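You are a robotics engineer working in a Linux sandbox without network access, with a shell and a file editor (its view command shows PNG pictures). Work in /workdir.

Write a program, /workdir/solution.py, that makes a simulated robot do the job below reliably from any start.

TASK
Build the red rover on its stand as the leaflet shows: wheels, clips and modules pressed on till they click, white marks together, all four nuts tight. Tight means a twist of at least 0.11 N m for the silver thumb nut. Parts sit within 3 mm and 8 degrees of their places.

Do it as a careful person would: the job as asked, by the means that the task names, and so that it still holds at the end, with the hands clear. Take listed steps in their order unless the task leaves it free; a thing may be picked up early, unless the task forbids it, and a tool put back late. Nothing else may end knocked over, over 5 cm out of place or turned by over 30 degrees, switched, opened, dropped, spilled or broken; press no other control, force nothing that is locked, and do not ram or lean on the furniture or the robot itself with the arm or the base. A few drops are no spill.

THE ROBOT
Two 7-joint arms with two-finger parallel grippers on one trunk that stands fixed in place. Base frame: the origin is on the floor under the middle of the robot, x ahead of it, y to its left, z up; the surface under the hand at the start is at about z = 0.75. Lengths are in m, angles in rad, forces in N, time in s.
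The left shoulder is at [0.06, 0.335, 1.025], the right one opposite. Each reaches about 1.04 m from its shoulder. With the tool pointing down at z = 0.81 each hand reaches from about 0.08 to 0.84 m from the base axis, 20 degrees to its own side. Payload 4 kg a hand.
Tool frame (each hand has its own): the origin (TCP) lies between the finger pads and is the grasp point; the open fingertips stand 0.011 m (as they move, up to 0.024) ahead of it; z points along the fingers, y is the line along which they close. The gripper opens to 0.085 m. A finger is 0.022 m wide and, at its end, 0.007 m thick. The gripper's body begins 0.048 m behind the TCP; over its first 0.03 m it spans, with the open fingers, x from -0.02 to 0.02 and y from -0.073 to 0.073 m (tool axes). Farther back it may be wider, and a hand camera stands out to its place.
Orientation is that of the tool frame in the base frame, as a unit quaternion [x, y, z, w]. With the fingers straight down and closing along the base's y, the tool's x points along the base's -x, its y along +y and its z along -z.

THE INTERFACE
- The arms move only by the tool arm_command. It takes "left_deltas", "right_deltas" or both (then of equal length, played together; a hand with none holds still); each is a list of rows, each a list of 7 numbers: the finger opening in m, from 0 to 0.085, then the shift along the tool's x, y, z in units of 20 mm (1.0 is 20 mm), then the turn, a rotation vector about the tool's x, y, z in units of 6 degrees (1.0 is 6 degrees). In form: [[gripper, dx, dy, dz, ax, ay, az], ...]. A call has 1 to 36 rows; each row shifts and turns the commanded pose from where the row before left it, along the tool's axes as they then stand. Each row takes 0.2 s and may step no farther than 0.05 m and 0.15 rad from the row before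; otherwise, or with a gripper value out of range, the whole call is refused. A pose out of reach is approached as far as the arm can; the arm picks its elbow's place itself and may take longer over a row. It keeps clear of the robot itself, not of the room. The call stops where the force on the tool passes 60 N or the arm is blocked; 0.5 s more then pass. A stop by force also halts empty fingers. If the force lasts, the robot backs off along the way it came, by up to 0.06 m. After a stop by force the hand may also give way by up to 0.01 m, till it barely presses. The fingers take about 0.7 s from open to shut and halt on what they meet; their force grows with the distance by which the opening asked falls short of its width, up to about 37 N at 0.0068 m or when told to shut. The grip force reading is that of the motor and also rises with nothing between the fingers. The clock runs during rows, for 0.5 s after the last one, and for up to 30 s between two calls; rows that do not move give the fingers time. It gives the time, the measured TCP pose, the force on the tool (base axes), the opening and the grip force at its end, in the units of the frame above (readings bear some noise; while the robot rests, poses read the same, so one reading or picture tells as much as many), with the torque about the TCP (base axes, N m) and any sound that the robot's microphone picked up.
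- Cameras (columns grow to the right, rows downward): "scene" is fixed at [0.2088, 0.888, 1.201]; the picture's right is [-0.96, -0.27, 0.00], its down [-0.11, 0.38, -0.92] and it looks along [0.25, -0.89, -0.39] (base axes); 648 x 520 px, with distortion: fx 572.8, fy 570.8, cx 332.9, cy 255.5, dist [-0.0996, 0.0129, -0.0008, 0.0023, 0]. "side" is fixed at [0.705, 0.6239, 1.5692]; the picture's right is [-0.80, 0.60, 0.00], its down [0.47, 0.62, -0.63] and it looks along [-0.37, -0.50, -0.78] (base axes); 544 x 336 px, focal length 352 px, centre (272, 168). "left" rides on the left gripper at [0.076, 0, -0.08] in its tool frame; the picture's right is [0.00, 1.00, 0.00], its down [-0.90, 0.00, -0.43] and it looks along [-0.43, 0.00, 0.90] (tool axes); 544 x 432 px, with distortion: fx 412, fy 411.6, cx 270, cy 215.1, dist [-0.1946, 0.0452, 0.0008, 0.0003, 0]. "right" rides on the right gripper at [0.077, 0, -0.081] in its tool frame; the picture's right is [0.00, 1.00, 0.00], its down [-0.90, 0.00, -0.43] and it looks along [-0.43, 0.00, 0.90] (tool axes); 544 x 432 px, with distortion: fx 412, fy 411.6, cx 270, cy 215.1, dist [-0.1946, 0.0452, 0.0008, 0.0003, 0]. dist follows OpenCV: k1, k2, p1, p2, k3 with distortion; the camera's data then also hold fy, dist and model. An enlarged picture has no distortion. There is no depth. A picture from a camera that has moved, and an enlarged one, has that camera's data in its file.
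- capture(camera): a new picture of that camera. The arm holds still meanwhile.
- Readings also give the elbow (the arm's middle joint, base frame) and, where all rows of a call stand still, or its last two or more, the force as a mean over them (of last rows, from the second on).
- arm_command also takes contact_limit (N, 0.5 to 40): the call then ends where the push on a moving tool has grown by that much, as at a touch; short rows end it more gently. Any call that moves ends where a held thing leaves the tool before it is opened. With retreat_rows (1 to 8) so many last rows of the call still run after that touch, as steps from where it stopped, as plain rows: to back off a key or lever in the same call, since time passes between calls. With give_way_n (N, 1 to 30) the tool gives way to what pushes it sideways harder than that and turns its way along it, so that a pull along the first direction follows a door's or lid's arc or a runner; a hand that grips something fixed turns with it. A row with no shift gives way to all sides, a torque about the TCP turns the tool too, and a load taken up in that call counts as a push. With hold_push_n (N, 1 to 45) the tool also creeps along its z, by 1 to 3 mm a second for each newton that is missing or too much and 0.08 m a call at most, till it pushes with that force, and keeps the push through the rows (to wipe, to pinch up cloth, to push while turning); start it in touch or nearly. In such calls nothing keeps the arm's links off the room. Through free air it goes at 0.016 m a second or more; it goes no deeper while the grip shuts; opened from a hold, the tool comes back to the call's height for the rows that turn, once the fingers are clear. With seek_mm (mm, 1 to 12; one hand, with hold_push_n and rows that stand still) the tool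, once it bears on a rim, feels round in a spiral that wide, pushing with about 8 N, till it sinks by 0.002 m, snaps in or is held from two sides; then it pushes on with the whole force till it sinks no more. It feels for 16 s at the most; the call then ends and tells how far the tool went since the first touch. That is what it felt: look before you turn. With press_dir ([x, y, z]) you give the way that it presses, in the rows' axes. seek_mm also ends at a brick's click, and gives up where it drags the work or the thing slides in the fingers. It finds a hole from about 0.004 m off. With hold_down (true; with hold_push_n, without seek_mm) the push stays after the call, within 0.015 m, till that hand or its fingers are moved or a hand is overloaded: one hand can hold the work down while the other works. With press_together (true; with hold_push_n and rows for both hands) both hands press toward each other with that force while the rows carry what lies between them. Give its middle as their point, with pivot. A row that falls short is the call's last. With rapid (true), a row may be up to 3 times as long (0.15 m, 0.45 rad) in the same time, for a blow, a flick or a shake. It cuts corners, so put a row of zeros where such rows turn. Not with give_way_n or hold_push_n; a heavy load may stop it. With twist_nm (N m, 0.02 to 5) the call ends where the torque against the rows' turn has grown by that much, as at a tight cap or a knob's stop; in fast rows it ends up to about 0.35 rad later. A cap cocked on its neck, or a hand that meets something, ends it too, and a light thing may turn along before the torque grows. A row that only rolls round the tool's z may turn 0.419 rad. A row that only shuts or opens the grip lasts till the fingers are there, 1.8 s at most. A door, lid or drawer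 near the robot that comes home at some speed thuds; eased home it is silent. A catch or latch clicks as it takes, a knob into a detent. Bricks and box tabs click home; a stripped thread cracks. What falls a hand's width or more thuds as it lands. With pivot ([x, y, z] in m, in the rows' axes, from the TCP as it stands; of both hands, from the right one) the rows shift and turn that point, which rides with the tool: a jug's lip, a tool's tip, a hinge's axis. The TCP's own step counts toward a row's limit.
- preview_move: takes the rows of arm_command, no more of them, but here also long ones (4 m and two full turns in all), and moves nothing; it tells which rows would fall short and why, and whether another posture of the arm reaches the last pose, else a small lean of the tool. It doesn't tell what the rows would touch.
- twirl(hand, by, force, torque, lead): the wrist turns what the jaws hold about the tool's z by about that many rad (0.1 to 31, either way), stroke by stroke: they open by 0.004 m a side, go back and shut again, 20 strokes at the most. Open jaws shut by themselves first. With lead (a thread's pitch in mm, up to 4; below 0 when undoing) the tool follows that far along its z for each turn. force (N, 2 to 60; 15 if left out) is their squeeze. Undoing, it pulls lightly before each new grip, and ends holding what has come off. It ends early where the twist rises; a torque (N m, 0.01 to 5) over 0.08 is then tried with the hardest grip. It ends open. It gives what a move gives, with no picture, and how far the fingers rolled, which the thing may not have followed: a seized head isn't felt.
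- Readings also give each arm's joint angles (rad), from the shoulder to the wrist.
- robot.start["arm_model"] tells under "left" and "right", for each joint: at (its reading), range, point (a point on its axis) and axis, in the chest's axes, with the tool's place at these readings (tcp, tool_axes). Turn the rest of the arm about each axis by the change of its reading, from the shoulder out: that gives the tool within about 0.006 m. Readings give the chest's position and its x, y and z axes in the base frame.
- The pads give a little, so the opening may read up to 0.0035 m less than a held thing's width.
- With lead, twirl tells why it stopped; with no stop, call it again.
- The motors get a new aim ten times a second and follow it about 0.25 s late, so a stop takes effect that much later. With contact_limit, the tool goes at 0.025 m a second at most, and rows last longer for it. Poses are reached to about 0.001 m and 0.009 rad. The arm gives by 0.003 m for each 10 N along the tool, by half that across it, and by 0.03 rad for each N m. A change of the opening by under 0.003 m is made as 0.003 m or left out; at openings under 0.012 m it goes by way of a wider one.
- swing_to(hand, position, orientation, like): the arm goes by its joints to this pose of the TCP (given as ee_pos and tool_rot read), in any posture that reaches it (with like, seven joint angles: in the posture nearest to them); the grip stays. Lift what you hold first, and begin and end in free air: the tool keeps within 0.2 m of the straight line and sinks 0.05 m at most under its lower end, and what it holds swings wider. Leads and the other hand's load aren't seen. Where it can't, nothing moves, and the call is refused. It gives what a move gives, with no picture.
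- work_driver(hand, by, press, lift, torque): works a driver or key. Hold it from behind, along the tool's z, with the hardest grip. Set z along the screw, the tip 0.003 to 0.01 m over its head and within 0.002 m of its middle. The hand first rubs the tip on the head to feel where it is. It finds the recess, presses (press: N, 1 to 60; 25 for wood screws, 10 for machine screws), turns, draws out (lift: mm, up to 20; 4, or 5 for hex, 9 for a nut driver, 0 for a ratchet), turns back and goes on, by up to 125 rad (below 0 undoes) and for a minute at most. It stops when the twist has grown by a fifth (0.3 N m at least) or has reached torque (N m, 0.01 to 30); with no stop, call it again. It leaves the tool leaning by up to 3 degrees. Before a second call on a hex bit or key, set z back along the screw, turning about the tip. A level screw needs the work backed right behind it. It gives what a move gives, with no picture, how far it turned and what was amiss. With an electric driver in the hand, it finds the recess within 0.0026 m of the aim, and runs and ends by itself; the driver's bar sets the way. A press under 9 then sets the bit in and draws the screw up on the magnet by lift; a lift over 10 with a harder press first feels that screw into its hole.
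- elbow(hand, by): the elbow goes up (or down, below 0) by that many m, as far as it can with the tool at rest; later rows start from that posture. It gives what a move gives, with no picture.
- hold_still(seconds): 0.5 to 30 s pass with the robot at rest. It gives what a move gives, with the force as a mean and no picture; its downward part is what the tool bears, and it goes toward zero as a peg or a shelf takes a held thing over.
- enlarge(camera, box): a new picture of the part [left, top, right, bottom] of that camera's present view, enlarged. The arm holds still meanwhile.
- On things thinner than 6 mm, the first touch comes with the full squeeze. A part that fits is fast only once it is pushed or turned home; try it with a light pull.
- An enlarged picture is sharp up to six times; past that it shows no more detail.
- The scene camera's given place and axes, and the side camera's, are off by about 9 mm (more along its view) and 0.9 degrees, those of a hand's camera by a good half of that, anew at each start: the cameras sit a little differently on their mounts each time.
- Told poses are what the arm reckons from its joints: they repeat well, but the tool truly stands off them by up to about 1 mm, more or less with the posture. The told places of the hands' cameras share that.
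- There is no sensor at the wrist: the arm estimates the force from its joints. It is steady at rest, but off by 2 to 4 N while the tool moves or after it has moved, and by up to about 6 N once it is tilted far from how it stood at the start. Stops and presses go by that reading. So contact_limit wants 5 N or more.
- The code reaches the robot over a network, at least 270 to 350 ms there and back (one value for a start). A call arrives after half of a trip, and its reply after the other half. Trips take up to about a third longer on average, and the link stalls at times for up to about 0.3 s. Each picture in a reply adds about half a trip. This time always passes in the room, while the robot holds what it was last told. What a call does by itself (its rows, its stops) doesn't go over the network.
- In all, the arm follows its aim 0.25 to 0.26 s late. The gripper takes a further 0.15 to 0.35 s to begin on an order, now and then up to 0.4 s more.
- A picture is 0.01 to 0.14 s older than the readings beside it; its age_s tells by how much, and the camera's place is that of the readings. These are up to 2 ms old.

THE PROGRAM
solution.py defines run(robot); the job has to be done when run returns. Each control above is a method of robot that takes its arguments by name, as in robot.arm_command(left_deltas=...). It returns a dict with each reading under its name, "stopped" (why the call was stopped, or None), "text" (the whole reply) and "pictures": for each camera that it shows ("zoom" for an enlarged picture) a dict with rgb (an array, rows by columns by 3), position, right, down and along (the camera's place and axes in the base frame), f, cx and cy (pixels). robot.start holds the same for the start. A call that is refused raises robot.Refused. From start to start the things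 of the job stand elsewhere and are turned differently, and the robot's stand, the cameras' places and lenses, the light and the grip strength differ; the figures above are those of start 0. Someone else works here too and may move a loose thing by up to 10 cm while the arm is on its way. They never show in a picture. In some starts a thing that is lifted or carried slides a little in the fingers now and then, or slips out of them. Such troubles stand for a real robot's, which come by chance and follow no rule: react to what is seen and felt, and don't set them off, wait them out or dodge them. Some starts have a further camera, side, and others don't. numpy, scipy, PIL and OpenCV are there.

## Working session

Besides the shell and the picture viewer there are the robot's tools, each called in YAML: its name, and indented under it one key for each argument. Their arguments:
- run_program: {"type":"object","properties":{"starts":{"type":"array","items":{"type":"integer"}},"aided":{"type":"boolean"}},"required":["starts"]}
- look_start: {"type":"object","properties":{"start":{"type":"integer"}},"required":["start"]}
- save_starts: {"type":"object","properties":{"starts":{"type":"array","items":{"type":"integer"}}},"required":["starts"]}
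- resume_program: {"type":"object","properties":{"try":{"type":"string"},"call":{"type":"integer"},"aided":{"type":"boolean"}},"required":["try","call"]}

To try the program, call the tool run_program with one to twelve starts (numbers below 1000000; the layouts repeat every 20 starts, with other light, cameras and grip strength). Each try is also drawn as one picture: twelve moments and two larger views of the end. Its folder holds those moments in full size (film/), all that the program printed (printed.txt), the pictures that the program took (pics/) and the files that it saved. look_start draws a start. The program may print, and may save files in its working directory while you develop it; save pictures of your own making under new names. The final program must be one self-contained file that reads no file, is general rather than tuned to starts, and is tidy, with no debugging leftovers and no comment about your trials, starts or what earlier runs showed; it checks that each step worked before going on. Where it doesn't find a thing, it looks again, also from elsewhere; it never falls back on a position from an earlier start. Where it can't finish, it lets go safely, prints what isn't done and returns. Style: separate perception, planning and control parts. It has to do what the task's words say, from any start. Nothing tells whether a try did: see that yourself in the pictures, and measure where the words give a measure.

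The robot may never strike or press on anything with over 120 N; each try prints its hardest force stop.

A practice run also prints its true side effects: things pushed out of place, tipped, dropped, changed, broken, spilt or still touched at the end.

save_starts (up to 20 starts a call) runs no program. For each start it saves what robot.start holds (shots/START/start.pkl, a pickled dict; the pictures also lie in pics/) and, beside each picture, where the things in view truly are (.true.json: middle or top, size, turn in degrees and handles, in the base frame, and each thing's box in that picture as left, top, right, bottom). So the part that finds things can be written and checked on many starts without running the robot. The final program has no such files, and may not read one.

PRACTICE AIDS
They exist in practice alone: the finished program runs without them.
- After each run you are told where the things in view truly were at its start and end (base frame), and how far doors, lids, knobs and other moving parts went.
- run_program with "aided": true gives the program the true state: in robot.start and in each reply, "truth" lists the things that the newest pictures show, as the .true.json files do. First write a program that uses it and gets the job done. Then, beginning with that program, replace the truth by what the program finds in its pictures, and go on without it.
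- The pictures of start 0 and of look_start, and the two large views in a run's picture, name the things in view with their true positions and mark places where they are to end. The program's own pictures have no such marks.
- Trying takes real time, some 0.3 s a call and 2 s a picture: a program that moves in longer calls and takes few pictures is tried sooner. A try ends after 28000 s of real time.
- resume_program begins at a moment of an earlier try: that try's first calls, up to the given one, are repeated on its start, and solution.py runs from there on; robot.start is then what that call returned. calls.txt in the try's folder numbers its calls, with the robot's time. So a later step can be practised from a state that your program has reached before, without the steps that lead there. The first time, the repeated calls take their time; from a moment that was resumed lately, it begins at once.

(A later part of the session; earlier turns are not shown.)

```bash
cd /workdir && cat src/a_base.py src/b_models.py
```

```text
import collections
import contextlib
import functools
import itertools
import math
import re
from dataclasses import dataclass, field

import cv2
import numpy as np
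from scipy.spatial import ConvexHull
from scipy.spatial.transform import Rotation

MM = 1e-3
DEG = math.pi / 180
X, Y, Z = np.eye(3)


# ======================================================================================
# Geometry: rigid transforms and solids made of convex pieces
# ======================================================================================

def unit(v):
    v = np.asarray(v, float)
    return v / np.linalg.norm(v)


def rot(vector):
    """Rotation matrix of a rotation vector."""
    return cv2.Rodrigues(np.asarray(vector, float))[0]


def rotvec(matrix):
    return Rotation.from_matrix(matrix[:3, :3]).as_rotvec()


def pose(position=(0, 0, 0), rotation=None):
    T = np.eye(4)
    T[:3, 3] = position
    if rotation is not None:
        T[:3, :3] = rotation
    return T


def turn(vector):
    return pose(rotation=rot(vector))


def inv(T):
    return pose(-T[:3, :3].T @ T[:3, 3], T[:3, :3].T)


def apply(T, points):
    return np.asarray(points) @ T[:3, :3].T + T[:3, 3]


def shifted(T, offset):
    return pose(T[:3, 3] + offset, T[:3, :3])


def nudged(T, twist):
    """T shifted by twist[:3] and turned about its own origin by twist[3:], both in outer axes."""
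    return pose(T[:3, 3] + twist[:3], rot(twist[3:]) @ T[:3, :3])


def twist_between(A, B):
    """The twist that nudges A into B."""
    return np.r_[B[:3, 3] - A[:3, 3], rotvec(B[:3, :3] @ A[:3, :3].T)]


def gap_between(A, B):
    """Distance and angle between two poses."""
    twist = twist_between(A, B)
    return np.linalg.norm(twist[:3]), np.linalg.norm(twist[3:])


def heading(T):
    return math.atan2(T[1, 0], T[0, 0])


def wrap(angle):
    return (angle + math.pi) % (2 * math.pi) - math.pi


def cross(a, b):
    a, b = np.asarray(a), np.asarray(b)
    return a[..., [1, 2, 0]] * b[..., [2, 0, 1]] - a[..., [2, 0, 1]] * b[..., [1, 2, 0]]


def box(x, y, z, paint, bevel=0.0):
    """A box over three (low, high) spans in mm, with its edges bevelled."""
    spans = np.sort(np.array([x, y, z], float), axis=1)
    signs = np.array(list(itertools.product((-1, 1), repeat=3)))
    corners = spans.mean(1) + signs * (spans[:, 1] - spans[:, 0]) / 2
    if bevel:
        corners = np.vstack([corners - signs * bevel * (1 - axis) for axis in np.eye(3)])
    return corners, paint


def lathe(profile, paint, at=(0, 0, 0), axis=2, sides=24):
    """A convex turned piece from (radius, height) pairs in mm."""
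    a = np.arange(sides) * 2 * math.pi / sides
    points = np.vstack([np.c_[r * np.cos(a), r * np.sin(a), np.full(sides, h)] for r, h in profile])
    return np.roll(points, axis - 2, axis=1) + at, paint


def disc(radius, span, paint, **placing):
    return lathe([(radius, span[0]), (radius, span[1])], paint, **placing)


def wall(axis, inner, outer, span, height, lead, paint, foot=0.0):
    """An upright wall across the x (0) or y (1) axis whose inner top edge is a lead-in."""
    lip = inner + math.copysign(lead[0], outer - inner)
    section = [(inner, foot), (outer, foot), (outer, height), (lip, height), (inner, height - lead[1])]
    points = np.array([(a, s, h) for a, h in section for s in span], float)
    return (points[:, [1, 0, 2]] if axis else points), paint


def socket(middle, half_x, half_y, thick, height, lead, paint):
    """Four walls round a rectangular seat that lies on the x axis."""
    walls = []
    for s in (-1, 1):
        walls.append(wall(0, middle + s * half_x, middle + s * (half_x + thick),
                          (-half_y - thick, half_y + thick), height, lead, paint))
        walls.append(wall(1, s * half_y, s * (half_y + thick),
                          (middle - half_x - thick, middle + half_x + thick), height, lead, paint))
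    return walls


class Solid:
    """A rigid shape: the union of painted convex pieces (given in mm, kept in m)."""

    CREASE = math.cos(25 * DEG)

    def __init__(self, pieces):
        vertices, triangles, planes, edges, paints, starts, owners = [], [], [], [], [], [], []
        for index, (points, paint) in enumerate(pieces):
            hull = ConvexHull(points * MM)
            _, first, face = np.unique(np.round(hull.equations, 5) + 0.0, axis=0,
                                       return_index=True, return_inverse=True)
            face = face.ravel() + len(planes)
            for i, (corners, others) in enumerate(zip(hull.simplices, hull.neighbors)):
                for k, j in enumerate(others):
                    if i < j and face[i] != face[j]:
                        edges.append((*(np.delete(corners, k) + len(vertices)), face[i], face[j]))
            starts.append(len(planes))
            triangles.extend(points[hull.simplices] * MM)
            vertices.extend(points * MM)
            planes.extend(hull.equations[first])
            paints.extend([paint] * len(first))
            owners.extend([index] * len(first))
        self.vertices, self.triangles, self.planes = np.array(vertices), np.array(triangles), np.array(planes)
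        self.edges, self.starts = np.array(edges), np.array(starts)
        self.paints, self.owners = np.array(paints), np.array(owners)
        normals = self.planes[:, :3]
        self.sharp = (normals[self.edges[:, 2]] * normals[self.edges[:, 3]]).sum(1) < self.CREASE
        self.low, self.high = self.vertices.min(0), self.vertices.max(0)
        self.middle = (self.low + self.high) / 2
        self.radius = np.linalg.norm(self.vertices - self.middle, axis=1).max()

    def cast(self, eye, rays):
        """Range along each ray (inf for a miss) and the face that it hits."""
        slope = (rays @ self.planes[:, :3].T).astype(np.float32)
        slope[np.abs(slope) < 1e-9] = 1e-9
        ranges = -(self.planes[:, :3] @ eye + self.planes[:, 3]).astype(np.float32) / slope
        entries = np.where(slope < 0, ranges, -np.inf)
        enter = np.maximum.reduceat(entries, self.starts, axis=1)
        leave = np.minimum.reduceat(np.where(slope > 0, ranges, np.inf), self.starts, axis=1)
        enter[(enter >= leave) | (enter <= 0)] = np.inf
        piece = enter.argmin(1)
        face = np.where(self.owners == piece[:, None], entries, -np.inf).argmax(1)
        return enter[np.arange(len(rays)), piece].astype(float), face

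    def distance(self, points):
        """Signed distance of points from the solid (a lower bound off its corners)."""
        heights = points @ self.planes[:, :3].T + self.planes[:, 3]
        return np.maximum.reduceat(heights, self.starts, axis=1).min(1)

    def wire(self):
        """Points along the edges, close enough to stand for the solid in a contact test."""
        ends = self.vertices[self.edges[:, :2]]
        counts = np.ceil(np.linalg.norm(ends[:, 1] - ends[:, 0], axis=1) / (self.radius / 30 + 2 * MM))
        points = np.vstack([np.linspace(a, b, int(n) + 1) for (a, b), n in zip(ends, counts)])
        return points[np.unique(np.round(points / (1.5 * MM)), axis=0, return_index=True)[1]]

    @functools.cache
    def skin(self, spacing):
        """Points all over the surface, about that far apart."""
        points = [self.vertices]
        for a, b, c in self.triangles:
            count = math.ceil(1.5 * np.linalg.norm([b - a, c - b, a - c], axis=1).max() / spacing)
            s, t = np.array(np.triu_indices(count + 1)) / count
            points.append(a + np.outer(s, b - a) + np.outer(1 - t, c - a))
        points = np.vstack([points[0], self.wire, *points[1:]])
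        points = points[np.sort(np.unique(np.round(points / spacing), axis=0, return_index=True)[1])]
        return np.vstack([self.vertices, points[self.distance(points) > -0.5 * MM]])

    def tops(self, T, xs, ys):
        """The height of the solid, placed at T, over a grid (-inf beside it)."""
        planes = (self.planes @ inv(T)).astype(np.float32)
        planes[np.abs(planes[:, 2]) < 1e-6, 2] = 1e-6
        heights = np.full((len(xs), len(ys)), -np.inf, np.float32)
        for piece in np.split(planes, self.starts[1:]):
            top, bottom = np.full((2, *heights.shape), np.inf, np.float32) * np.float32([[[1]], [[-1]]])
            for a, b, c, d in piece:
                level = np.add.outer(np.float32(xs) * (-a / c), (np.float32(ys) * b + d) / -c)
                top, bottom = (np.minimum(top, level), bottom) if c > 0 else (top, np.maximum(bottom, level))
            np.maximum(heights, np.where(top >= bottom, top, -np.inf), out=heights)
        return heights

    def box_distance(self, points):
        """Distance of points from the bounding box."""
        return np.linalg.norm(np.maximum(np.abs(points - self.middle) - (self.high - self.middle), 0), axis=1)

    def box_gap(self, other, T):
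        """A lower bound on the distance from another solid that stands at T in this one's frame."""
        reach = self.high - self.middle + np.abs(T[:3, :3]) @ (other.high - other.middle)
        return (np.abs(apply(T, other.middle) - self.middle) - reach).max()


def clearance(a, Ta, b, Tb, far):
    """Distance between two placed solids (below 0 if they overlap), or `far` if it is more."""
    b_in_a, a_in_b = inv(Ta) @ Tb, inv(Tb) @ Ta
    if a.box_gap(b, b_in_a) > far or b.box_gap(a, a_in_b) > far:
        return far
    least = far
    for solid, points in ((a, apply(b_in_a, b.wire)), (b, apply(a_in_b, a.wire))):
        points = points[solid.box_distance(points) < least]
        if len(points):
            least = min(least, solid.distance(points).min())
    return least
from a_base import *


# ======================================================================================
# Models: the gripper, the kit and the leaflet's steps (lengths in mm)
# ======================================================================================

BARE, RED, YELLOW, BLUE, ORANGE, GREEN, CYAN, BLACK, WHITE, STEEL, GREY, HOLE = range(12)

PAD_HALF_WIDTH = 11 * MM
PAD_LENGTH = 37 * MM
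FULLY_OPEN = 0.085
CAMERA_IN_TOOL = pose([0.0768, 0, -0.0815], rot(-0.4448 * Y) @ rot(90 * DEG * Z))


def fingertip(opening):
    """How far the fingertips stand ahead of the TCP at this opening."""
    return math.sqrt(0.05715 ** 2 - (opening / 2 - 0.0058) ** 2) - 0.03285


def finger_pieces(opening):
    w, tip = opening / 2 / MM, fingertip(opening) / MM
    joint = (60.5 + 7.5 * min(1.0, w / 28), -61 - 27 * (w / 42.5) ** 1.1)
    links = [(w + 1, tip - 38, 13.5), (w + 15, tip - 38, 13.5), (w + 27, tip - 41, 13.5), (w + 31, tip - 49, 18),
             (w + 1, tip - 50, 18), (*joint, 19.5), (joint[0] - 8, joint[1] - 8, 19.5), (6, -78, 19.5)]
    pieces = []
    for s in (-1, 1):
        pieces += [box((-11, 11), (s * w, s * (w + 7.3)), (tip - 38, tip), BLACK),
                   box((-8.5, 8.5), (s * (w + 7), s * (w + 13.5)), (tip - 40, tip - 6), BLACK),
                   (np.array([(e * x, s * y, z) for y, z, x in links for e in (-1, 1)]), BLACK)]
    return pieces


@functools.cache
def fingers(opening_mm):
    return Solid(finger_pieces(opening_mm * MM))


def open_pad_pieces():
    """The pads of the open hand as its camera sees them."""
    corner = [(6 + 5 * math.cos(a), 6.05 + 5 * math.sin(a)) for a in np.arange(0, 91, 22.5) * DEG]
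    profile = [(side * x, z) for x, z in [(11, -26.5), *corner] for side in (-1, 1)]
    return [(np.array([(x, side * y, z) for x, z in profile for y in span]), paint)
            for span, paint in (((42.83, 44.3), BLACK), ((44.3, 49.4), GREY)) for side in (-1, 1)]


OPEN_PADS = Solid(open_pad_pieces())
PAD_LINKS = Solid([box((-14, 12), (s * 36, s * 60), (-45, -27.5), BLACK) for s in (-1, 1)])
PALM = Solid([
    (np.array([(e * x, s * y, z) for x, y, z in ((20, 18, -48), (20, 42, -78), (20, 42, -102))
               for e in (-1, 1) for s in (-1, 1)], float), BLACK),
    disc(39, (-135, -97), BLACK, sides=10),
    box((-55, -30), (-30, 30), (-119, -81), BLACK),
    (np.array([(x, y, z) for x, z in ((98, -102), (86, -77), (60, -89), (73, -115), (36, -123), (36, -110))
               for y in (-15, 15)], float), BLACK),
    box((30, 80), (-48, 48), (-166, -131), WHITE)])
WRIST = Solid([disc(50, (-355, -133), WHITE, sides=10)])

LEAD_IN = (1.45, 1.55)
STUDS = [(x, y) for x in (-86, 86) for y in (-48, 48)]
MOTOR_SEAT, CLIP_SEAT, AXLE = (-33.5, 46, 11.2), (-36, 46, 0), (-55, 66, 11.2)
BATTERY_SEAT, LINE_SEAT = 22, 82
CONTROLLER_SEAT, BEACON_SEAT, SONAR_SEAT = -52, 42, 83
SPACER_LENGTH, DECK_THICKNESS, STUD_HEIGHT = 42, 4, 54.4
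TRAY_HALF, TRAY_LEVEL, BENCH_LEVEL, BENCH_FRONT, STAND_FRONT = (140, 420), -25.4, -30.4, 183, 49


def mark(x, half_y, top):
    return box(x, (-half_y, half_y), (top - 0.3, top + 0.2), WHITE)


def chassis_pieces():
    pieces = [box((-100, 100), (-63, 63), (-4, 0), RED, 0.5), mark((92.4, 96.7), 6.1, 0)]
    pieces += socket(BATTERY_SEAT, 34.4, 17.4, 2.4, 6.9, LEAD_IN, BLACK)
    pieces += socket(LINE_SEAT, 6.4, 22.4, 2.4, 5.9, LEAD_IN, BLACK)
    x, y, _ = MOTOR_SEAT
    for side, end in itertools.product((-1, 1), repeat=2):
        pieces.append(wall(0, x + end * 33, x + end * 35.9, (side * (y - 12.4), side * (y + 12.4)), 8.6, LEAD_IN, BLACK))
        pieces += [wall(1, side * y + end * 9.8, side * y + end * 12.4, span, 5.7, LEAD_IN, BLACK)
                   for span in ((x - 33, -42.9), (-29.1, -13.1))]
    for at in STUDS:
        pieces += [disc(2.35, (0, 41.2), GREY, at=(*at, 0), sides=16),
                   lathe([(2.5, 41.2), (2.5, 52.7), (1.5, STUD_HEIGHT)], STEEL, at=(*at, 0), sides=16)]
    return pieces


def motor_pieces():
    at = (AXLE[0] - MOTOR_SEAT[0], 0, 0)
    return [box((-32.5, 4.6), (-11.2, 11.2), (-9.5, 9.5), YELLOW, 2),
            box((4.5, 9.5), (-11.2, 11.2), (-9.5, 9.5), YELLOW, 1.1),
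            box((9.5, 27.5), (-10.4, 10.4), (-8.6, 8.6), STEEL, 3.8),
            box((27.5, 32.5), (-11.2, 11.2), (-9.5, 9.5), BLACK, 1.1),
            disc(4.6, (9.5, 19.6), WHITE, at=at, sides=16),
            lathe([(2.7, 19.6), (2.7, 28.4), (1.7, 29.5)], WHITE, at=at, sides=16)]


def clip_pieces():
    legs = [wall(1, s * 9.8, s * 12.8, (-6, 6), 0, (1.25, 2), BLUE, foot=-23)[0] * (1, 1, -1) for s in (-1, 1)]
    return [box((-6, 6), (-12.8, 12.8), (23, 28), BLUE, 1.1)] + [(leg, BLUE) for leg in legs]


def wheel_pieces():
    return [lathe([(26, 0), (28.1, 2.4), (28.1, 19.6), (26, 22)], BLACK, sides=32),
            disc(20, (-0.02, 22.02), YELLOW, sides=32)]


def battery_pieces():
    return [box((-34, 34), (-17, 17), (0, 22), BLACK), box((-25, 25), (-14, 14), (21, 22.1), CYAN)]


def line_sensor_pieces():
    return [box((-6, 6), (-22, 22), (0, 10.5), BLACK), box((-8, 8), (-24, 24), (10.5, 12.5), GREEN),
            mark((3.5, 7.8), 7, 12.5)] + [
            box((-5.6, 1.6), (y - 3.6, y + 3.6), (12.5, 16.3), BLUE, 0.7) for y in (-15, 0, 15)]


def spacer_pieces():
    return [disc(6.5, (0, SPACER_LENGTH), WHITE), disc(2.9, (-0.02, SPACER_LENGTH + 0.02), HOLE, sides=16)]


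def nut_pieces():
    return [disc(6, (0, 5), STEEL), disc(11, (5, 14), STEEL), disc(2.8, (-0.02, 14.02), HOLE, sides=16)]


def deck_pieces():
    pieces = [box((-100, 100), (-63, 63), (-DECK_THICKNESS, 0), BLACK), box((-7, 7), (-25, 25), (0, 20), ORANGE, 2.9),
              mark((92.2, 96.5), 6.1, 0), mark((-27.7, -23.4), 6.1, 0),
              disc(13.1, (0, 6), GREY, at=(BEACON_SEAT, 0, 0))]
    pieces += socket(CONTROLLER_SEAT, 20.4, 25.4, 2.4, 6, LEAD_IN, GREY)
    pieces += socket(SONAR_SEAT, 5.4, 18.4, 2.4, 6, LEAD_IN, GREY)
    return pieces + [disc(3.7, (-1, 0.02), HOLE, at=(*at, 0), sides=16) for at in STUDS]


def beacon_pieces():
    return [disc(10, (0, 10.5), BLACK), lathe([(10, 10.5), (10, 26), (8.4, 30.5), (3.6, 33.7)], ORANGE)]


def sonar_pieces():
    pieces = [box((-5, 5), (-18, 18), (0, 8), BLACK), box((-5, 3), (-22.5, 22.5), (8, 29), BLUE, 1.2),
              mark((-1, 3.1), 7, 29)]
    for y in (-13, 13):
        pieces += [disc(8.05, (3, 12), STEEL, at=(0, y, 18.8), axis=0, sides=16),
                   disc(6.55, (3, 12.1), BLACK, at=(0, y, 18.8), axis=0, sides=16)]
    return pieces


def controller_pieces():
    return [box((-20, 20), (-25, 25), (0, 10.4), BLACK), box((-22, 22), (-27.5, 27.5), (10.4, 12), BLUE),
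            box((-9, 5), (-7, 7), (12, 14), BLACK), box((-21.5, -10.5), (9, 21), (12, 18), STEEL, 0.8),
            mark((17.1, 21.2), 7, 12)]


def tray_groups():
    """The tray's rim, rails, pegs and holder and the stand, in the frame of the chassis."""
    (x, y), floor = TRAY_HALF, TRAY_LEVEL
    rims = [[box(*spans, (BENCH_LEVEL, floor + 4), GREY)] for s in (-1, 1)
            for spans in (((s * (x - 3), s * x), (-y, y)), ((-x, x), (s * (y - 3), s * y)))]
    rails = [box((-75, 75), (at - 4, at + 4), (floor, floor + 11), GREY) for at in (295, 365)]
    pegs = [disc(2.4, (floor, floor + 11), BLACK, at=(*at, 0), sides=8)
            for at in itertools.product((-100.5, -48.5), (-335, -285))]
    holder = [(points + (0, 232, floor), paint) for points, paint in socket(107.6, 6, 19, 2, 4, (0.5, 0.5), GREY)]
    stand = [box((-100, 100), (-63, 63), (floor, -4), BLACK)]
    for s in (-1, 1):
        stand += [box((s * 100.5, s * 107), span, (floor, -1), BLACK) for span in ((-41, -19), (19, 41))]
        stand += [box(span, (s * 63.5, s * 69), (floor, -1), BLACK) for span in ((-99, -81), (31, 49))]
    return [*rims, rails, pegs, holder, stand]


def leaflet_pieces():
    sheet = [(x, y, z) for y in (-210, 210) for x, z in ((0, 5), (-3, 3), (-149, 265), (-152, 263))]
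    prop = [(x, y, z) for y in (-170, 170) for x, z in ((-3, 0), (-130, 225), (-190, 0))]
    return [(np.array(sheet, float), WHITE), (np.array(prop, float), WHITE)]


CHASSIS = Solid(chassis_pieces())
TRAY = [Solid(group) for group in tray_groups()]
TRAY_FLOOR = Solid([box(*((-half, half) for half in TRAY_HALF), (BENCH_LEVEL, TRAY_LEVEL), GREY)])
LEAFLET = Solid(leaflet_pieces())
LEAFLET_BERTH = Solid([(np.vstack([points + 12 * np.array(way) for way in itertools.product((-1, 1), repeat=3)]), paint)
                       for points, paint in leaflet_pieces()])
HELPER_BERTH = Solid([box((-200, -10), (-150, 150), (60, 400), BARE)])
LEAFLET_SHEET = Solid(leaflet_pieces()[:1])


@dataclass(eq=False)
class Kind:
    """A sort of part.

    `paint` is the colour to look for, `fold` the number of its like turns about its z (0: any),
    `ups` those of its axes that usually point up, and each of `faces` a pair of sides to grip:
    the axis across them and their spans along x, y and z (mm).
    """
    name: str
    pieces: list
    paint: int
    fold: int
    ups: list
    faces: list
    two_ended: bool = False

    def __post_init__(self):
        self.solid = Solid(self.pieces)
        self.shaded = Solid([(points, GREY if paint == WHITE else paint) for points, paint in self.pieces])

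    def twins(self):
        """The moves that leave the part as it was."""
        count = self.fold or 24
        turns = [turn(Z * 2 * math.pi * k / count) for k in range(count)]
        flip = pose(2 * self.solid.middle * Z, rot(math.pi * Y))
        return np.array(turns + [T @ flip for T in turns if self.two_ended])

    def tipped(self, A, B):
        """The least angle between the part's up at pose A and at pose B."""
        if not self.fold:
            a, b = (math.acos(np.clip(T[2, 2], -1, 1)) for T in (A, B))
            return min(abs(a - b), abs(math.pi - a - b) if self.two_ended else math.pi)
        return math.acos(np.clip(((A @ self.twins)[:, 2, :3] @ B[2, :3]).max(), -1, 1))

    def rests(self):
        """The poses in which the part can lie on the level z = 0, the usual ones first."""
        hull = ConvexHull(self.solid.vertices)
        volumes = [ConvexHull(points).volume for points, _ in self.pieces]
        centre = np.average([points.mean(0) for points, _ in self.pieces], 0, volumes) * MM
        normals, depths = hull.equations[:, :3], -(hull.equations @ np.r_[centre, 1])
        feet = centre + normals * depths[:, None]
        steady = (feet @ normals.T + hull.equations[:, 3]).max(1) < 1e-6
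        rests = []
        for up in [*self.ups, *-normals[steady][np.argsort(depths[steady])]]:
            R = Rotation.align_vectors([Z], [up])[0].as_matrix()
            T = pose(-(R @ self.solid.middle) * (1, 1, 0) - Z * (self.solid.vertices @ R[2]).min(), R)
            bears = np.ptp(self.solid.vertices[apply(T, self.solid.vertices)[:, 2] < 0.3 * MM] @ R[:2].T, axis=0)
            if all(self.tipped(T, other) > 20 * DEG for other in rests) and (
                    len(rests) < len(self.ups) or not self.fold or bears.min() > 4 * MM):
                rests.append(T)
        return rests

    def turns_of(self, rest, step):
        """The rest, turned on the level into each of its unlike positions."""
        like = sum(np.allclose((rest @ twin)[2, :3], rest[2, :3], atol=0.02) for twin in self.twins)
        count = 1 if not self.fold and abs(rest[2, 2]) > 0.99 else round(2 * math.pi / like / step)
        return [turn(Z * 2 * math.pi * k / like / count) @ rest for k in range(count)]


MOTOR = Kind("motor", motor_pieces(), YELLOW, 1, [Z],
             [(0, (-32.5, 32.5), (-9.5, 9.5), (-8, 8)), (1, (-30, 9), (-11.2, 11.2), (-7.5, 7.5)),
              (2, (-14, 9), (-9.5, 9.5), (-9.5, 9.5))])
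CLIP = Kind("clip", clip_pieces(), BLUE, 2, [X, Z],
            [(1, (-6, 6), (-12.8, 12.8), (4, 27)), (0, (-6, 6), (-12, 12), (23, 27)), (2, (-6, 6), (11, 12.8), (0, 28)),
             (2, (-6, 6), (-12.8, -11), (0, 28))])
WHEEL = Kind("wheel", wheel_pieces(), YELLOW, 0, [Z],
             [(1, (-1, 1), (-28.1, 28.1), (2, 20)), (2, (-25, 25), (-8, 8), (0, 22))])
LINE_SENSOR = Kind("line sensor", line_sensor_pieces(), BLUE, 1, [Z],
                   [(0, (-8, 8), (-22, 22), (10.5, 12.5)), (1, (-8, 8), (-24, 24), (10.5, 12.5))])
BATTERY = Kind("battery", battery_pieces(), CYAN, 2, [Z], [(axis, (-34, 34), (-17, 17), (0, 22)) for axis in range(3)])
SPACER = Kind("spacer", spacer_pieces(), WHITE, 0, [Z],
              [(1, (-1, 1), (-6.5, 6.5), (0, SPACER_LENGTH)), (2, (-5, 5), (-4, 4), (0, SPACER_LENGTH))], two_ended=True)
DECK = Kind("deck", deck_pieces(), ORANGE, 1, [Z],
            [(0, (-7, 7), (-22, 22), (3, 17)), (1, (-4, 4), (-25, 25), (3, 17))])
NUT = Kind("nut", nut_pieces(), STEEL, 0, [Z], [(1, (-1, 1), (-11, 11), (5, 14))])
BEACON = Kind("beacon", beacon_pieces(), ORANGE, 0, [Z, X],
              [(1, (-1, 1), (-10, 10), (0, 26)), (2, (-2, 2), (-2, 2), (0, 33.7))])
SONAR = Kind("sonar", sonar_pieces(), BLUE, 1, [X, Z],
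             [(1, (-4, 2), (-22.5, 22.5), (9, 28)), (1, (-4, 12), (-22, 22), (16, 22)),
              (0, (-5, 12), (-9, 9), (13, 25)), (2, (-4, 2), (-17, 17), (0, 29))])
CONTROLLER = Kind("controller", controller_pieces(), BLUE, 1, [Z],
                  [(axis, (-22, 22), (-27.5, 27.5), (10.4, 12)) for axis in range(2)])
KIT = {DECK: 1, WHEEL: 2, BATTERY: 1, MOTOR: 2, CONTROLLER: 1, LINE_SENSOR: 1, SONAR: 1, BEACON: 1,
       CLIP: 2, SPACER: 4, NUT: 4}
LAID, PRESSED, SCREWED = "laid", "pressed", "screwed"


class Seat:
    """A part's place on the chassis: it goes in `depth` mm along `way`, into the part in seat `on`, if any.

    A seat is `steadied` where a push on it would shift the stand or tip the chassis over the stand's front.
    """

    def __init__(self, kind, at, depth, fixing, rotation=None, way=-Z, on=None):
        self.kind, self.fixing, self.way, self.on = kind, fixing, way, on
        self.T, self.depth = pose(np.array(at) * MM, rotation), depth * MM
        self.sideways = way[2] > -0.5
        self.steadied = self.sideways or at[0] > STAND_FRONT


def leaflet_steps():
    """The seats that each step of the leaflet fills."""
    sides = [(np.array([1, side, 1]), rot(-side * 90 * DEG * X)) for side in (-1, 1)]
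    level = SPACER_LENGTH + DECK_THICKNESS
    motors = [Seat(MOTOR, MOTOR_SEAT * mirror, 8.6, LAID, outward) for mirror, outward in sides]
    deck = Seat(DECK, (0, 0, level), STUD_HEIGHT - SPACER_LENGTH, LAID)
    return [motors,
            [Seat(CLIP, CLIP_SEAT * mirror, 22.4, PRESSED) for mirror, _ in sides],
            [Seat(WHEEL, AXLE * mirror, 10, PRESSED, outward, -outward[:, 2], motor)
             for (mirror, outward), motor in zip(sides, motors)],
            [Seat(LINE_SENSOR, (LINE_SEAT, 0, 0), 6, PRESSED), Seat(BATTERY, (BATTERY_SEAT, 0, 0), 7, LAID)],
            [Seat(SPACER, (*at, 0), STUD_HEIGHT, LAID) for at in STUDS],
            [deck],
            [Seat(NUT, (*at, level), STUD_HEIGHT - level, SCREWED) for at in STUDS],
            *([Seat(kind, (x, 0, level), 6, PRESSED, on=deck)]
              for kind, x in ((BEACON, BEACON_SEAT), (SONAR, SONAR_SEAT), (CONTROLLER, CONTROLLER_SEAT)))]
```

```bash
cd /workdir && cat src/c_vision.py
```

```text
from b_models import *


# ======================================================================================
# Perception: fitting the models' edges to pictures
# ======================================================================================

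HUES = {RED: (2, 14, 0.22), YELLOW: (50, 14, 0.25), BLUE: (222, 17, 0.30),
        ORANGE: (26, 12, 0.42), GREEN: (130, 40, 0.15), CYAN: (182, 16, 0.25)}
TINT = np.zeros((12, 3))
for _paint, _rgb in {RED: (1, 0, 0), YELLOW: (1, 0.8, 0), BLUE: (0, 0.3, 1), ORANGE: (1, 0.45, 0),
                     GREEN: (0, 1, 0.2), CYAN: (0, 1, 1)}.items():
    TINT[_paint] = unit(np.array(_rgb) - np.mean(_rgb))
SHADE = np.zeros(12)
SHADE[[BLACK, HOLE, WHITE]] = -0.6, -1.0, 1.0
EDGE_BINS = 8
RANGE_ERROR = 0.01


def ramp(value, low, high):
    return np.clip((value - low) / (high - low), 0, 1)


def recent(method):
    """A property that is kept only for the last few views, as it takes much memory."""
    return property(functools.lru_cache(10)(method))


class View:
    """A picture, the place of its camera, and what of the robot stands in it."""

    def __init__(self, picture, position=None, correction=None, blockers=()):
        u, _, vt = np.linalg.svd(np.c_[picture["right"], picture["down"], picture["along"]])
        self.told = pose(picture["position"] if position is None else position, u @ vt)
        self.T = self.told if correction is None else self.told @ correction
        self.f = np.array([picture["f"], picture.get("fy", picture["f"])], float)
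        self.centre = np.array([picture["cx"], picture["cy"]], float)
        self.dist = np.array(picture["dist"], float) if "dist" in picture else None
        self.rgb = np.ascontiguousarray(picture["rgb"][..., :3])
        self.size = np.array(self.rgb.shape[1::-1])
        self.blockers = list(blockers)

    def with_pixels(self, rgb):
        """A view from the same place that shows this picture of any size."""
        other = View.__new__(View)
        other.told, other.T, other.dist, other.blockers = self.told, self.T, self.dist, self.blockers
        other.rgb, other.size = rgb, np.array(rgb.shape[1::-1])
        other.f, other.centre = self.f * other.size / self.size, (self.centre + 0.5) * other.size / self.size - 0.5
        return other

    def half(self):
        """The same view with half as many pixels."""
        size = np.round(self.size / math.sqrt(2)).astype(int)
        return self.with_pixels(cv2.resize(self.rgb, tuple(size), interpolation=cv2.INTER_AREA))

    def coarse(self, point, pixel):
        """The view reduced till a pixel covers about that length at this point."""
        return self if self.scale(point) * pixel < 1.2 or self.size[1] < 70 else self.half.coarse(point, pixel)

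    @property
    def eye(self):
        return self.T[:3, 3]

    def project(self, points):
        local = (np.asarray(points) - self.eye) @ self.T[:3, :3]
        p = local[..., :2] / np.maximum(local[..., 2:], 0.01)
        if self.dist is not None:
            k1, k2, p1, p2, k3 = self.dist
            r2 = np.minimum((p * p).sum(-1, keepdims=True), 4)
            p = (p * (1 + r2 * (k1 + r2 * (k2 + r2 * k3))) + 2 * p * (p @ [p2, p1])[..., None] + r2 * [p2, p1])
        return p * self.f + self.centre

    def on_level(self, pixel, z):
        """The point at height z that shows at this pixel."""
        p = (np.asarray(pixel, float) - self.centre) / self.f
        if self.dist is not None:
            p = cv2.undistortPoints(p.reshape(1, 1, 2), np.eye(3), self.dist).ravel()
        ray = self.T[:3, :3] @ np.r_[p, 1]
        return self.eye + ray * (z - self.eye[2]) / min(ray[2], -0.05)

    def scale(self, point):
        """Pixels for each metre at this point."""
        return self.f[0] / max(0.02, (point - self.eye) @ self.T[:3, 2])

    def inside(self, pixels, border=3):
        return ((pixels >= border) & (pixels <= self.size - 1 - border)).all(-1)

    def hidden(self, points, others=(), slack=0.5 * MM):
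        """Which points lie behind the fingers or the other (solid, pose) pairs."""
        rays = points - self.eye
        ranges = np.linalg.norm(rays, axis=1)
        rays = rays / ranges[:, None]
        hidden = np.zeros(len(points), bool)
        for solid, T in [*self.blockers, *others]:
            toward = apply(T, solid.middle) - self.eye
            along = rays @ toward
            near = np.flatnonzero((toward @ toward - along ** 2 < solid.radius ** 2) & (along - solid.radius < ranges))
            if len(near):
                hidden[near] |= solid.cast(apply(inv(T), self.eye), rays[near] @ T[:3, :3])[0] < ranges[near] - slack
        return hidden

    def shows(self, points, others=(), border=3):
        points = np.atleast_2d(points)
        return self.inside(self.project(points), border) & ~self.hidden(points, others)

    @recent
    def smooth(self):
        return cv2.GaussianBlur(self.rgb.astype(np.float32) / 255, (0, 0), 0.8)

    def grain(self):
        """The size of the brightness steps that noise alone makes."""
        steps = np.linalg.norm(self.smooth[::3, 1:] - self.smooth[::3, :-1], axis=2)
        return max(0.003, float(np.median(steps)))

    @recent
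    def paints(self):
        """For each paint, how well each pixel agrees with it (0 to 255)."""
        hue, saturation, value = cv2.split(cv2.cvtColor(self.smooth, cv2.COLOR_RGB2HSV))
        maps = np.zeros((12, *hue.shape), np.uint8)
        coloured, usual = 255 * ramp(value * saturation, 0.03, 0.07), np.median(value[::3, ::3])
        for paint, (middle, width, least) in HUES.items():
            off = 180 - np.abs(np.abs(hue - middle) - 180)
            maps[paint] = coloured * ramp(off, width + 5, width - 3) * ramp(saturation, least - 0.06, least + 0.08)
        plain = 255 * np.maximum(ramp(saturation, 0.4, 0.25), ramp(value * saturation, 0.09, 0.05))
        maps[[STEEL, GREY]] = plain
        maps[WHITE] = plain * ramp(value, 0.7 * usual, min(0.9, 1.3 * usual))
        maps[BLACK] = plain * (0.6 + 0.4 * ramp(value, usual, 0.6 * usual))
        maps[HOLE] = 255 * (0.5 + 0.5 * ramp(value, usual, 0.6 * usual))
        return maps

    @recent
    def edge_maps(self):
        """For each direction across an edge, how clearly each pixel lies on one (0 to 255)."""
        gx, gy = (cv2.Sobel(self.smooth, cv2.CV_32F, dx, 1 - dx, scale=1 / 8) for dx in (1, 0))
        xx, xy, yy = (cv2.transform(a * b, np.ones((1, 3))) for a, b in ((gx, gx), (gx, gy), (gy, gy)))
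        steps = [np.sqrt(np.maximum(c * c * xx + 2 * c * s * xy + s * s * yy, 0))
                 for c, s in ((math.cos(a), math.sin(a)) for a in np.arange(EDGE_BINS) * math.pi / EDGE_BINS)]
        maps = []
        for k, across in enumerate(steps):
            excess = np.maximum(across - 1.5 * steps[k - EDGE_BINS // 2] - self.grain, 0)
            maps.append((255 * excess / (excess + 0.02 + 2 * self.grain)).astype(np.uint8))
        return np.array(maps)


@dataclass
class Outline:
    """Sample points on the edges of a solid that a view should show."""
    points: np.ndarray
    tangents: np.ndarray
    paints: np.ndarray
    weights: np.ndarray

    def project(self, T, view):
        """World points, their pixels, and the unit normals from the first paint to the second."""
        world = apply(T, self.points)
        pixels = view.project(world)
        along = view.project(world + 1e-4 * self.tangents @ T[:3, :3].T) - pixels
        along /= np.linalg.norm(along, axis=1, keepdims=True) + 1e-12
        return world, pixels, along[:, ::-1] * (-1, 1)


def outline_of(solid, T, view, others=(), most=400):
    eye = apply(inv(T), view.eye)
    facing = solid.planes[:, :3] @ eye + solid.planes[:, 3] > 0
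    a, b = facing[solid.edges[:, 2]], facing[solid.edges[:, 3]]
    ends = solid.vertices[solid.edges[(a != b) | (a & b & solid.sharp), :2]]
    pixels = view.project(apply(T, ends))
    lengths = np.minimum(np.linalg.norm(pixels[:, 1] - pixels[:, 0], axis=1), 1500)
    lengths[((pixels < 0).all(1) | (pixels > view.size).all(1)).any(1)] = 0
    reach = np.cumsum(lengths)
    stations = np.arange(0.7, reach[-1], max(2.5, reach[-1] / (1.6 * most)))
    index = np.searchsorted(reach, stations)
    spans = ends[index, 1] - ends[index, 0]
    points = ends[index, 1] - spans * ((reach[index] - stations) / lengths[index])[:, None]
    keep = view.shows(apply(T, points), others)
    points, tangents = points[keep], spans[keep] / np.linalg.norm(spans[keep], axis=1, keepdims=True)

    rays = points - eye
    ranges = np.linalg.norm(rays, axis=1)
    rays /= ranges[:, None]
    aside = cross(rays, tangents)
    sine = np.linalg.norm(aside, axis=1)
    aside *= (1 / view.f[0] / (sine + 1e-9))[:, None]
    hits, faces = (r.reshape(4, -1) for r in
                   solid.cast(eye, np.vstack([rays + k * aside for k in (-1.2, 1.2, -0.02, 0.02)])))
    paints = np.where(np.isfinite(hits[:2]), solid.paints[faces[:2]], BARE)
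    bend = (solid.planes[faces[0], :3] * solid.planes[faces[1], :3]).sum(1)
    border = paints[0] != paints[1]
    keep = (hits[2:].min(0) > ranges - 0.3 * MM) & (sine > 0.15) & (border | ((bend < 0.8) & (paints[0] != BARE)))
    weights = np.where(border, 1.0, np.where(bend < 0.4, 0.5, 0.2))
    return Outline(points[keep], tangents[keep], paints.T[keep], weights[keep])


def find_edges(view, outline, pixels, normals, reach):
    """Offset along each normal to the picture's best matching edge, and how clear that is (0 to 1)."""
    step = 0.5 if reach <= 6 else 1.0
    offsets = np.arange(-reach - 2, reach + 2.01, step)
    profile = 0
    for shift in (-1.5, 0, 1.5):
        at = ((pixels + shift * normals[:, ::-1] * (1, -1))[:, None]
              + offsets[:, None] * normals[:, None]).astype(np.float32)
        profile = profile + cv2.remap(view.smooth, at[..., 0], at[..., 1], cv2.INTER_CUBIC,
                                      borderMode=cv2.BORDER_REPLICATE) / 3
    slope = np.linalg.norm(profile[:, 2:] - profile[:, :-2], axis=2) / (2 * step)
    k = int(2 / step)
    before, after = profile[:, :-2 * k], profile[:, 2 * k:]
    peak, lower, upper = (slope[:, k - 1 + s:slope.shape[1] - k + 1 + s] for s in (0, -1, 1))

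    def tint(rgb):
        return (rgb - rgb.mean(2, keepdims=True)) / (rgb.max(2, keepdims=True) + 0.1)

    first, second = outline.paints.T
    hue_step = ((tint(after) - tint(before)) * (TINT[second] - TINT[first])[:, None]).sum(2)
    shade_step = (after - before).mean(2) * (SHADE[second] - SHADE[first])[:, None]
    agreement = np.clip(0.7 + 0.6 * np.tanh(hue_step / 0.1) + 0.3 * np.tanh(shade_step / 0.05), 0.05, 1.0)
    excess = np.maximum(peak - 1.5 * view.grain, 0)
    clear = np.where((peak >= upper) & (peak > lower), excess / (excess + 0.008 + view.grain), 0) * agreement
    best = (clear * np.exp(-0.5 * (offsets[k:-k] / (0.8 * reach)) ** 2)).argmax(1)
    rows = np.arange(len(best))
    a, b, c = lower[rows, best], peak[rows, best], upper[rows, best]
    fine = np.clip(0.5 * (a - c) / np.minimum(a - 2 * b + c, -1e-6), -0.5, 0.5)
    return offsets[k:-k][best] + fine * step, clear[rows, best]


def edge_equations(view, outline, T, reach):
    """Normal equations for the twist of T that brings the outline onto the picture's edges."""
    if len(outline.points) < 6:
        return np.zeros((6, 6)), np.zeros(6)
    world, pixels, normals = outline.project(T, view)
    offsets, clear = find_edges(view, outline, pixels, normals, reach)
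    weights = outline.weights * clear ** 2 / (1 + (offsets / (0.4 * reach)) ** 2) / max(1.0, reach / 2) ** 2
    push = np.stack([((view.project(world + 1e-5 * axis) - pixels) * normals).sum(1) / 1e-5 for axis in (X, Y, Z)], 1)
    J = np.c_[push, cross(world - T[:3, 3], push)]
    return J.T @ (J * weights[:, None]), J.T @ (weights * offsets)


def spread(shift, angle, axes=None):
    """Weight matrix of a pose that is known to within these shifts and angles along the given axes."""
    frame = np.kron(np.eye(2), np.eye(3) if axes is None else axes)
    sigmas = np.r_[np.broadcast_to(shift, 3), np.broadcast_to(angle, 3)]
    return frame @ np.diag(4 / sigmas ** 2) @ frame.T


def range_doubt(view, point):
    """The covariance that goes with judging the range of a thing by its size in one picture."""
    ray = np.r_[point - view.eye, 0, 0, 0]
    return np.outer(ray, ray) * RANGE_ERROR ** 2 / 4


def fit_pose(solid, T, views, prior, reach, others=(), expected=None, most=400):
    """Refine a pose, first seeking edges `reach` metres off; `prior` holds it near the expected one."""
    expected = T if expected is None else expected
    widest = max(view.scale(apply(T, solid.middle)) for view in views) * reach
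    rounds = max(0, math.ceil(math.log(max(widest, 2) / 2, 1.4))) + 3
    doubts = [range_doubt(view, apply(T, solid.middle)) for view in views]
    outlines = None
    for index in range(rounds):
        if index % 3 == 0:
            outlines = [outline_of(solid, T, view, others, most) for view in views]
        H, g = prior.copy(), prior @ twist_between(T, expected)
        for view, outline, doubt in zip(views, outlines, doubts):
            pixels = view.scale(apply(T, solid.middle)) * reach / 1.4 ** index
            dH, dg = edge_equations(view, outline, T, int(np.clip(round(pixels), 2, 40)))
            softened = np.linalg.inv(np.eye(6) + dH @ doubt)
            H, g = H + softened @ dH, g + softened @ dg
        T = nudged(T, np.linalg.solve(H, g))
    return T


def face_points(solid, T, view, others=(), across=12):
    """Points spread over the visible faces of a solid, and their paints."""
    eye = apply(inv(T), view.eye)
    toward = unit(solid.middle - eye)
    u = unit(cross(toward, [0.3, 0.5, 0.8]))
    frame = np.array([u, cross(toward, u)])
    flat = (solid.vertices - solid.middle) @ frame.T
    grid = np.stack(np.meshgrid(*(np.linspace(a, b, 2 * across + 1)[1::2] for a, b in zip(flat.min(0), flat.max(0)))), -1)
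    rays = solid.middle + grid.reshape(-1, 2) @ frame - eye
    ranges, faces = solid.cast(eye, rays)
    hit = np.isfinite(ranges)
    points = eye + rays[hit] * ranges[hit, None]
    keep = view.shows(apply(T, points), others)
    return points[keep], solid.paints[faces[hit]][keep], keep.mean() if len(keep) else 0.0


def support(solid, T, view, others=()):
    """How well the picture bears out this pose (0 to 1), and what share of the solid it shows."""
    outline = outline_of(solid, T, view, others)
    points, paints, share = face_points(solid, T, view, others, across=16)
    if len(outline.points) < 10 or len(points) < 5:
        return 0.0, 0.0
    _, pixels, normals = outline.project(T, view)
    slack = max(1.0, 0.2 * MM * view.scale(apply(T, solid.middle)))
    offsets, clear = find_edges(view, outline, pixels, normals, math.ceil(2 * slack))
    edges = np.average(clear * np.exp(-0.5 * (offsets / slack) ** 2), weights=outline.weights)
    u, v = np.round(view.project(apply(T, points))).astype(int).T
    colours = view.paints[paints, v, u].mean() / 255
    return float(edges * (0.35 + 0.65 * colours)), float(share)


def joint_support(solid, T, views, others=()):
    """The support of all views together, each counted by how much of the solid it shows."""
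    scores, shares = np.array([support(solid, T, view, others) for view in views]).T
    return float(scores @ shares ** 2 / (shares @ shares + 0.1 * (1 - shares.max())))


def pad_view(views):
    """The mean of a hand's pictures, in which only its own fingers stay sharp, placed in the tool frame."""
    view = views[0].with_pixels((255 * (np.mean([v.rgb for v in views], 0) / 255) ** 0.7).astype(np.uint8))
    view.told = view.T = CAMERA_IN_TOOL
    view.blockers = [(PAD_LINKS, np.eye(4))]
    return view


def rough_mount(pads):
    """How the hand's camera sits on its mount, as far as the fingers in its picture tell."""
    best = np.eye(4)
    for step, counts in ((np.array([0.005, 0.005, 0.009]), (2, 2, 2)), (np.array([0.002, 0.002, 0.004]), (1, 1, 1))):
        tries = [shifted(best, CAMERA_IN_TOOL[:3, :3] @ (step * k))
                 for k in itertools.product(*(range(-n, n + 1) for n in counts))]
        fits = [fit_pose(OPEN_PADS, T, [pads], spread(0.01, 0.003), 0.55 * step[0], most=100) for T in tries]
        best = max(fits, key=lambda T: support(OPEN_PADS, T, pads)[0])
    return inv(CAMERA_IN_TOOL) @ inv(best) @ CAMERA_IN_TOOL


def calibrate(views, pads, T, correction):
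    """Fit the chassis and the hand camera's seat on its mount to views from several sides."""
    level = spread([0.05, 0.05, 0.02], [0.002, 0.002, 0.3])
    firmness = spread(0.012, 0.02)
    sightings = [(view, CHASSIS, spread(0.5 * MM, 0.0012)) for view in views]
    sightings.append((pads, OPEN_PADS, spread(0.1 * MM, 0.003)))
    for reach in (14, 12, 10, 8, 6, 4, 3, 2, 2, 2):
        H, g = np.zeros((12, 12)), np.zeros(12)
        H[:6, :6], H[6:, 6:] = level, firmness
        g[:6] = level @ twist_between(T, pose(T[:3, 3], rot(heading(T) * Z)))
        g[6:] = -firmness @ np.r_[correction[:3, 3], rotvec(correction)]
        for view, solid, trust in sightings:
            where, loose = (T, 1) if solid is CHASSIS else (np.eye(4), 0)
            view.T = view.told @ correction
            dH, dg = edge_equations(view, outline_of(solid, where, view, most=600), where, reach if loose else 3)
            softened = np.linalg.inv(np.eye(6) + dH @ np.linalg.inv(trust))
            R = view.told[:3, :3]
            lever = np.cross(np.eye(3), where[:3, 3] - view.eye)
            J = np.c_[loose * np.eye(6), -np.block([[R, -lever @ R], [np.zeros((3, 3)), R]])]
            H, g = H + J.T @ softened @ dH @ J, g + J.T @ softened @ dg
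        step = np.linalg.solve(H, g)
        T, correction = nudged(T, step[:6]), nudged(correction, step[6:])
    for view in views:
        view.T = view.told @ correction
    return T, correction
```

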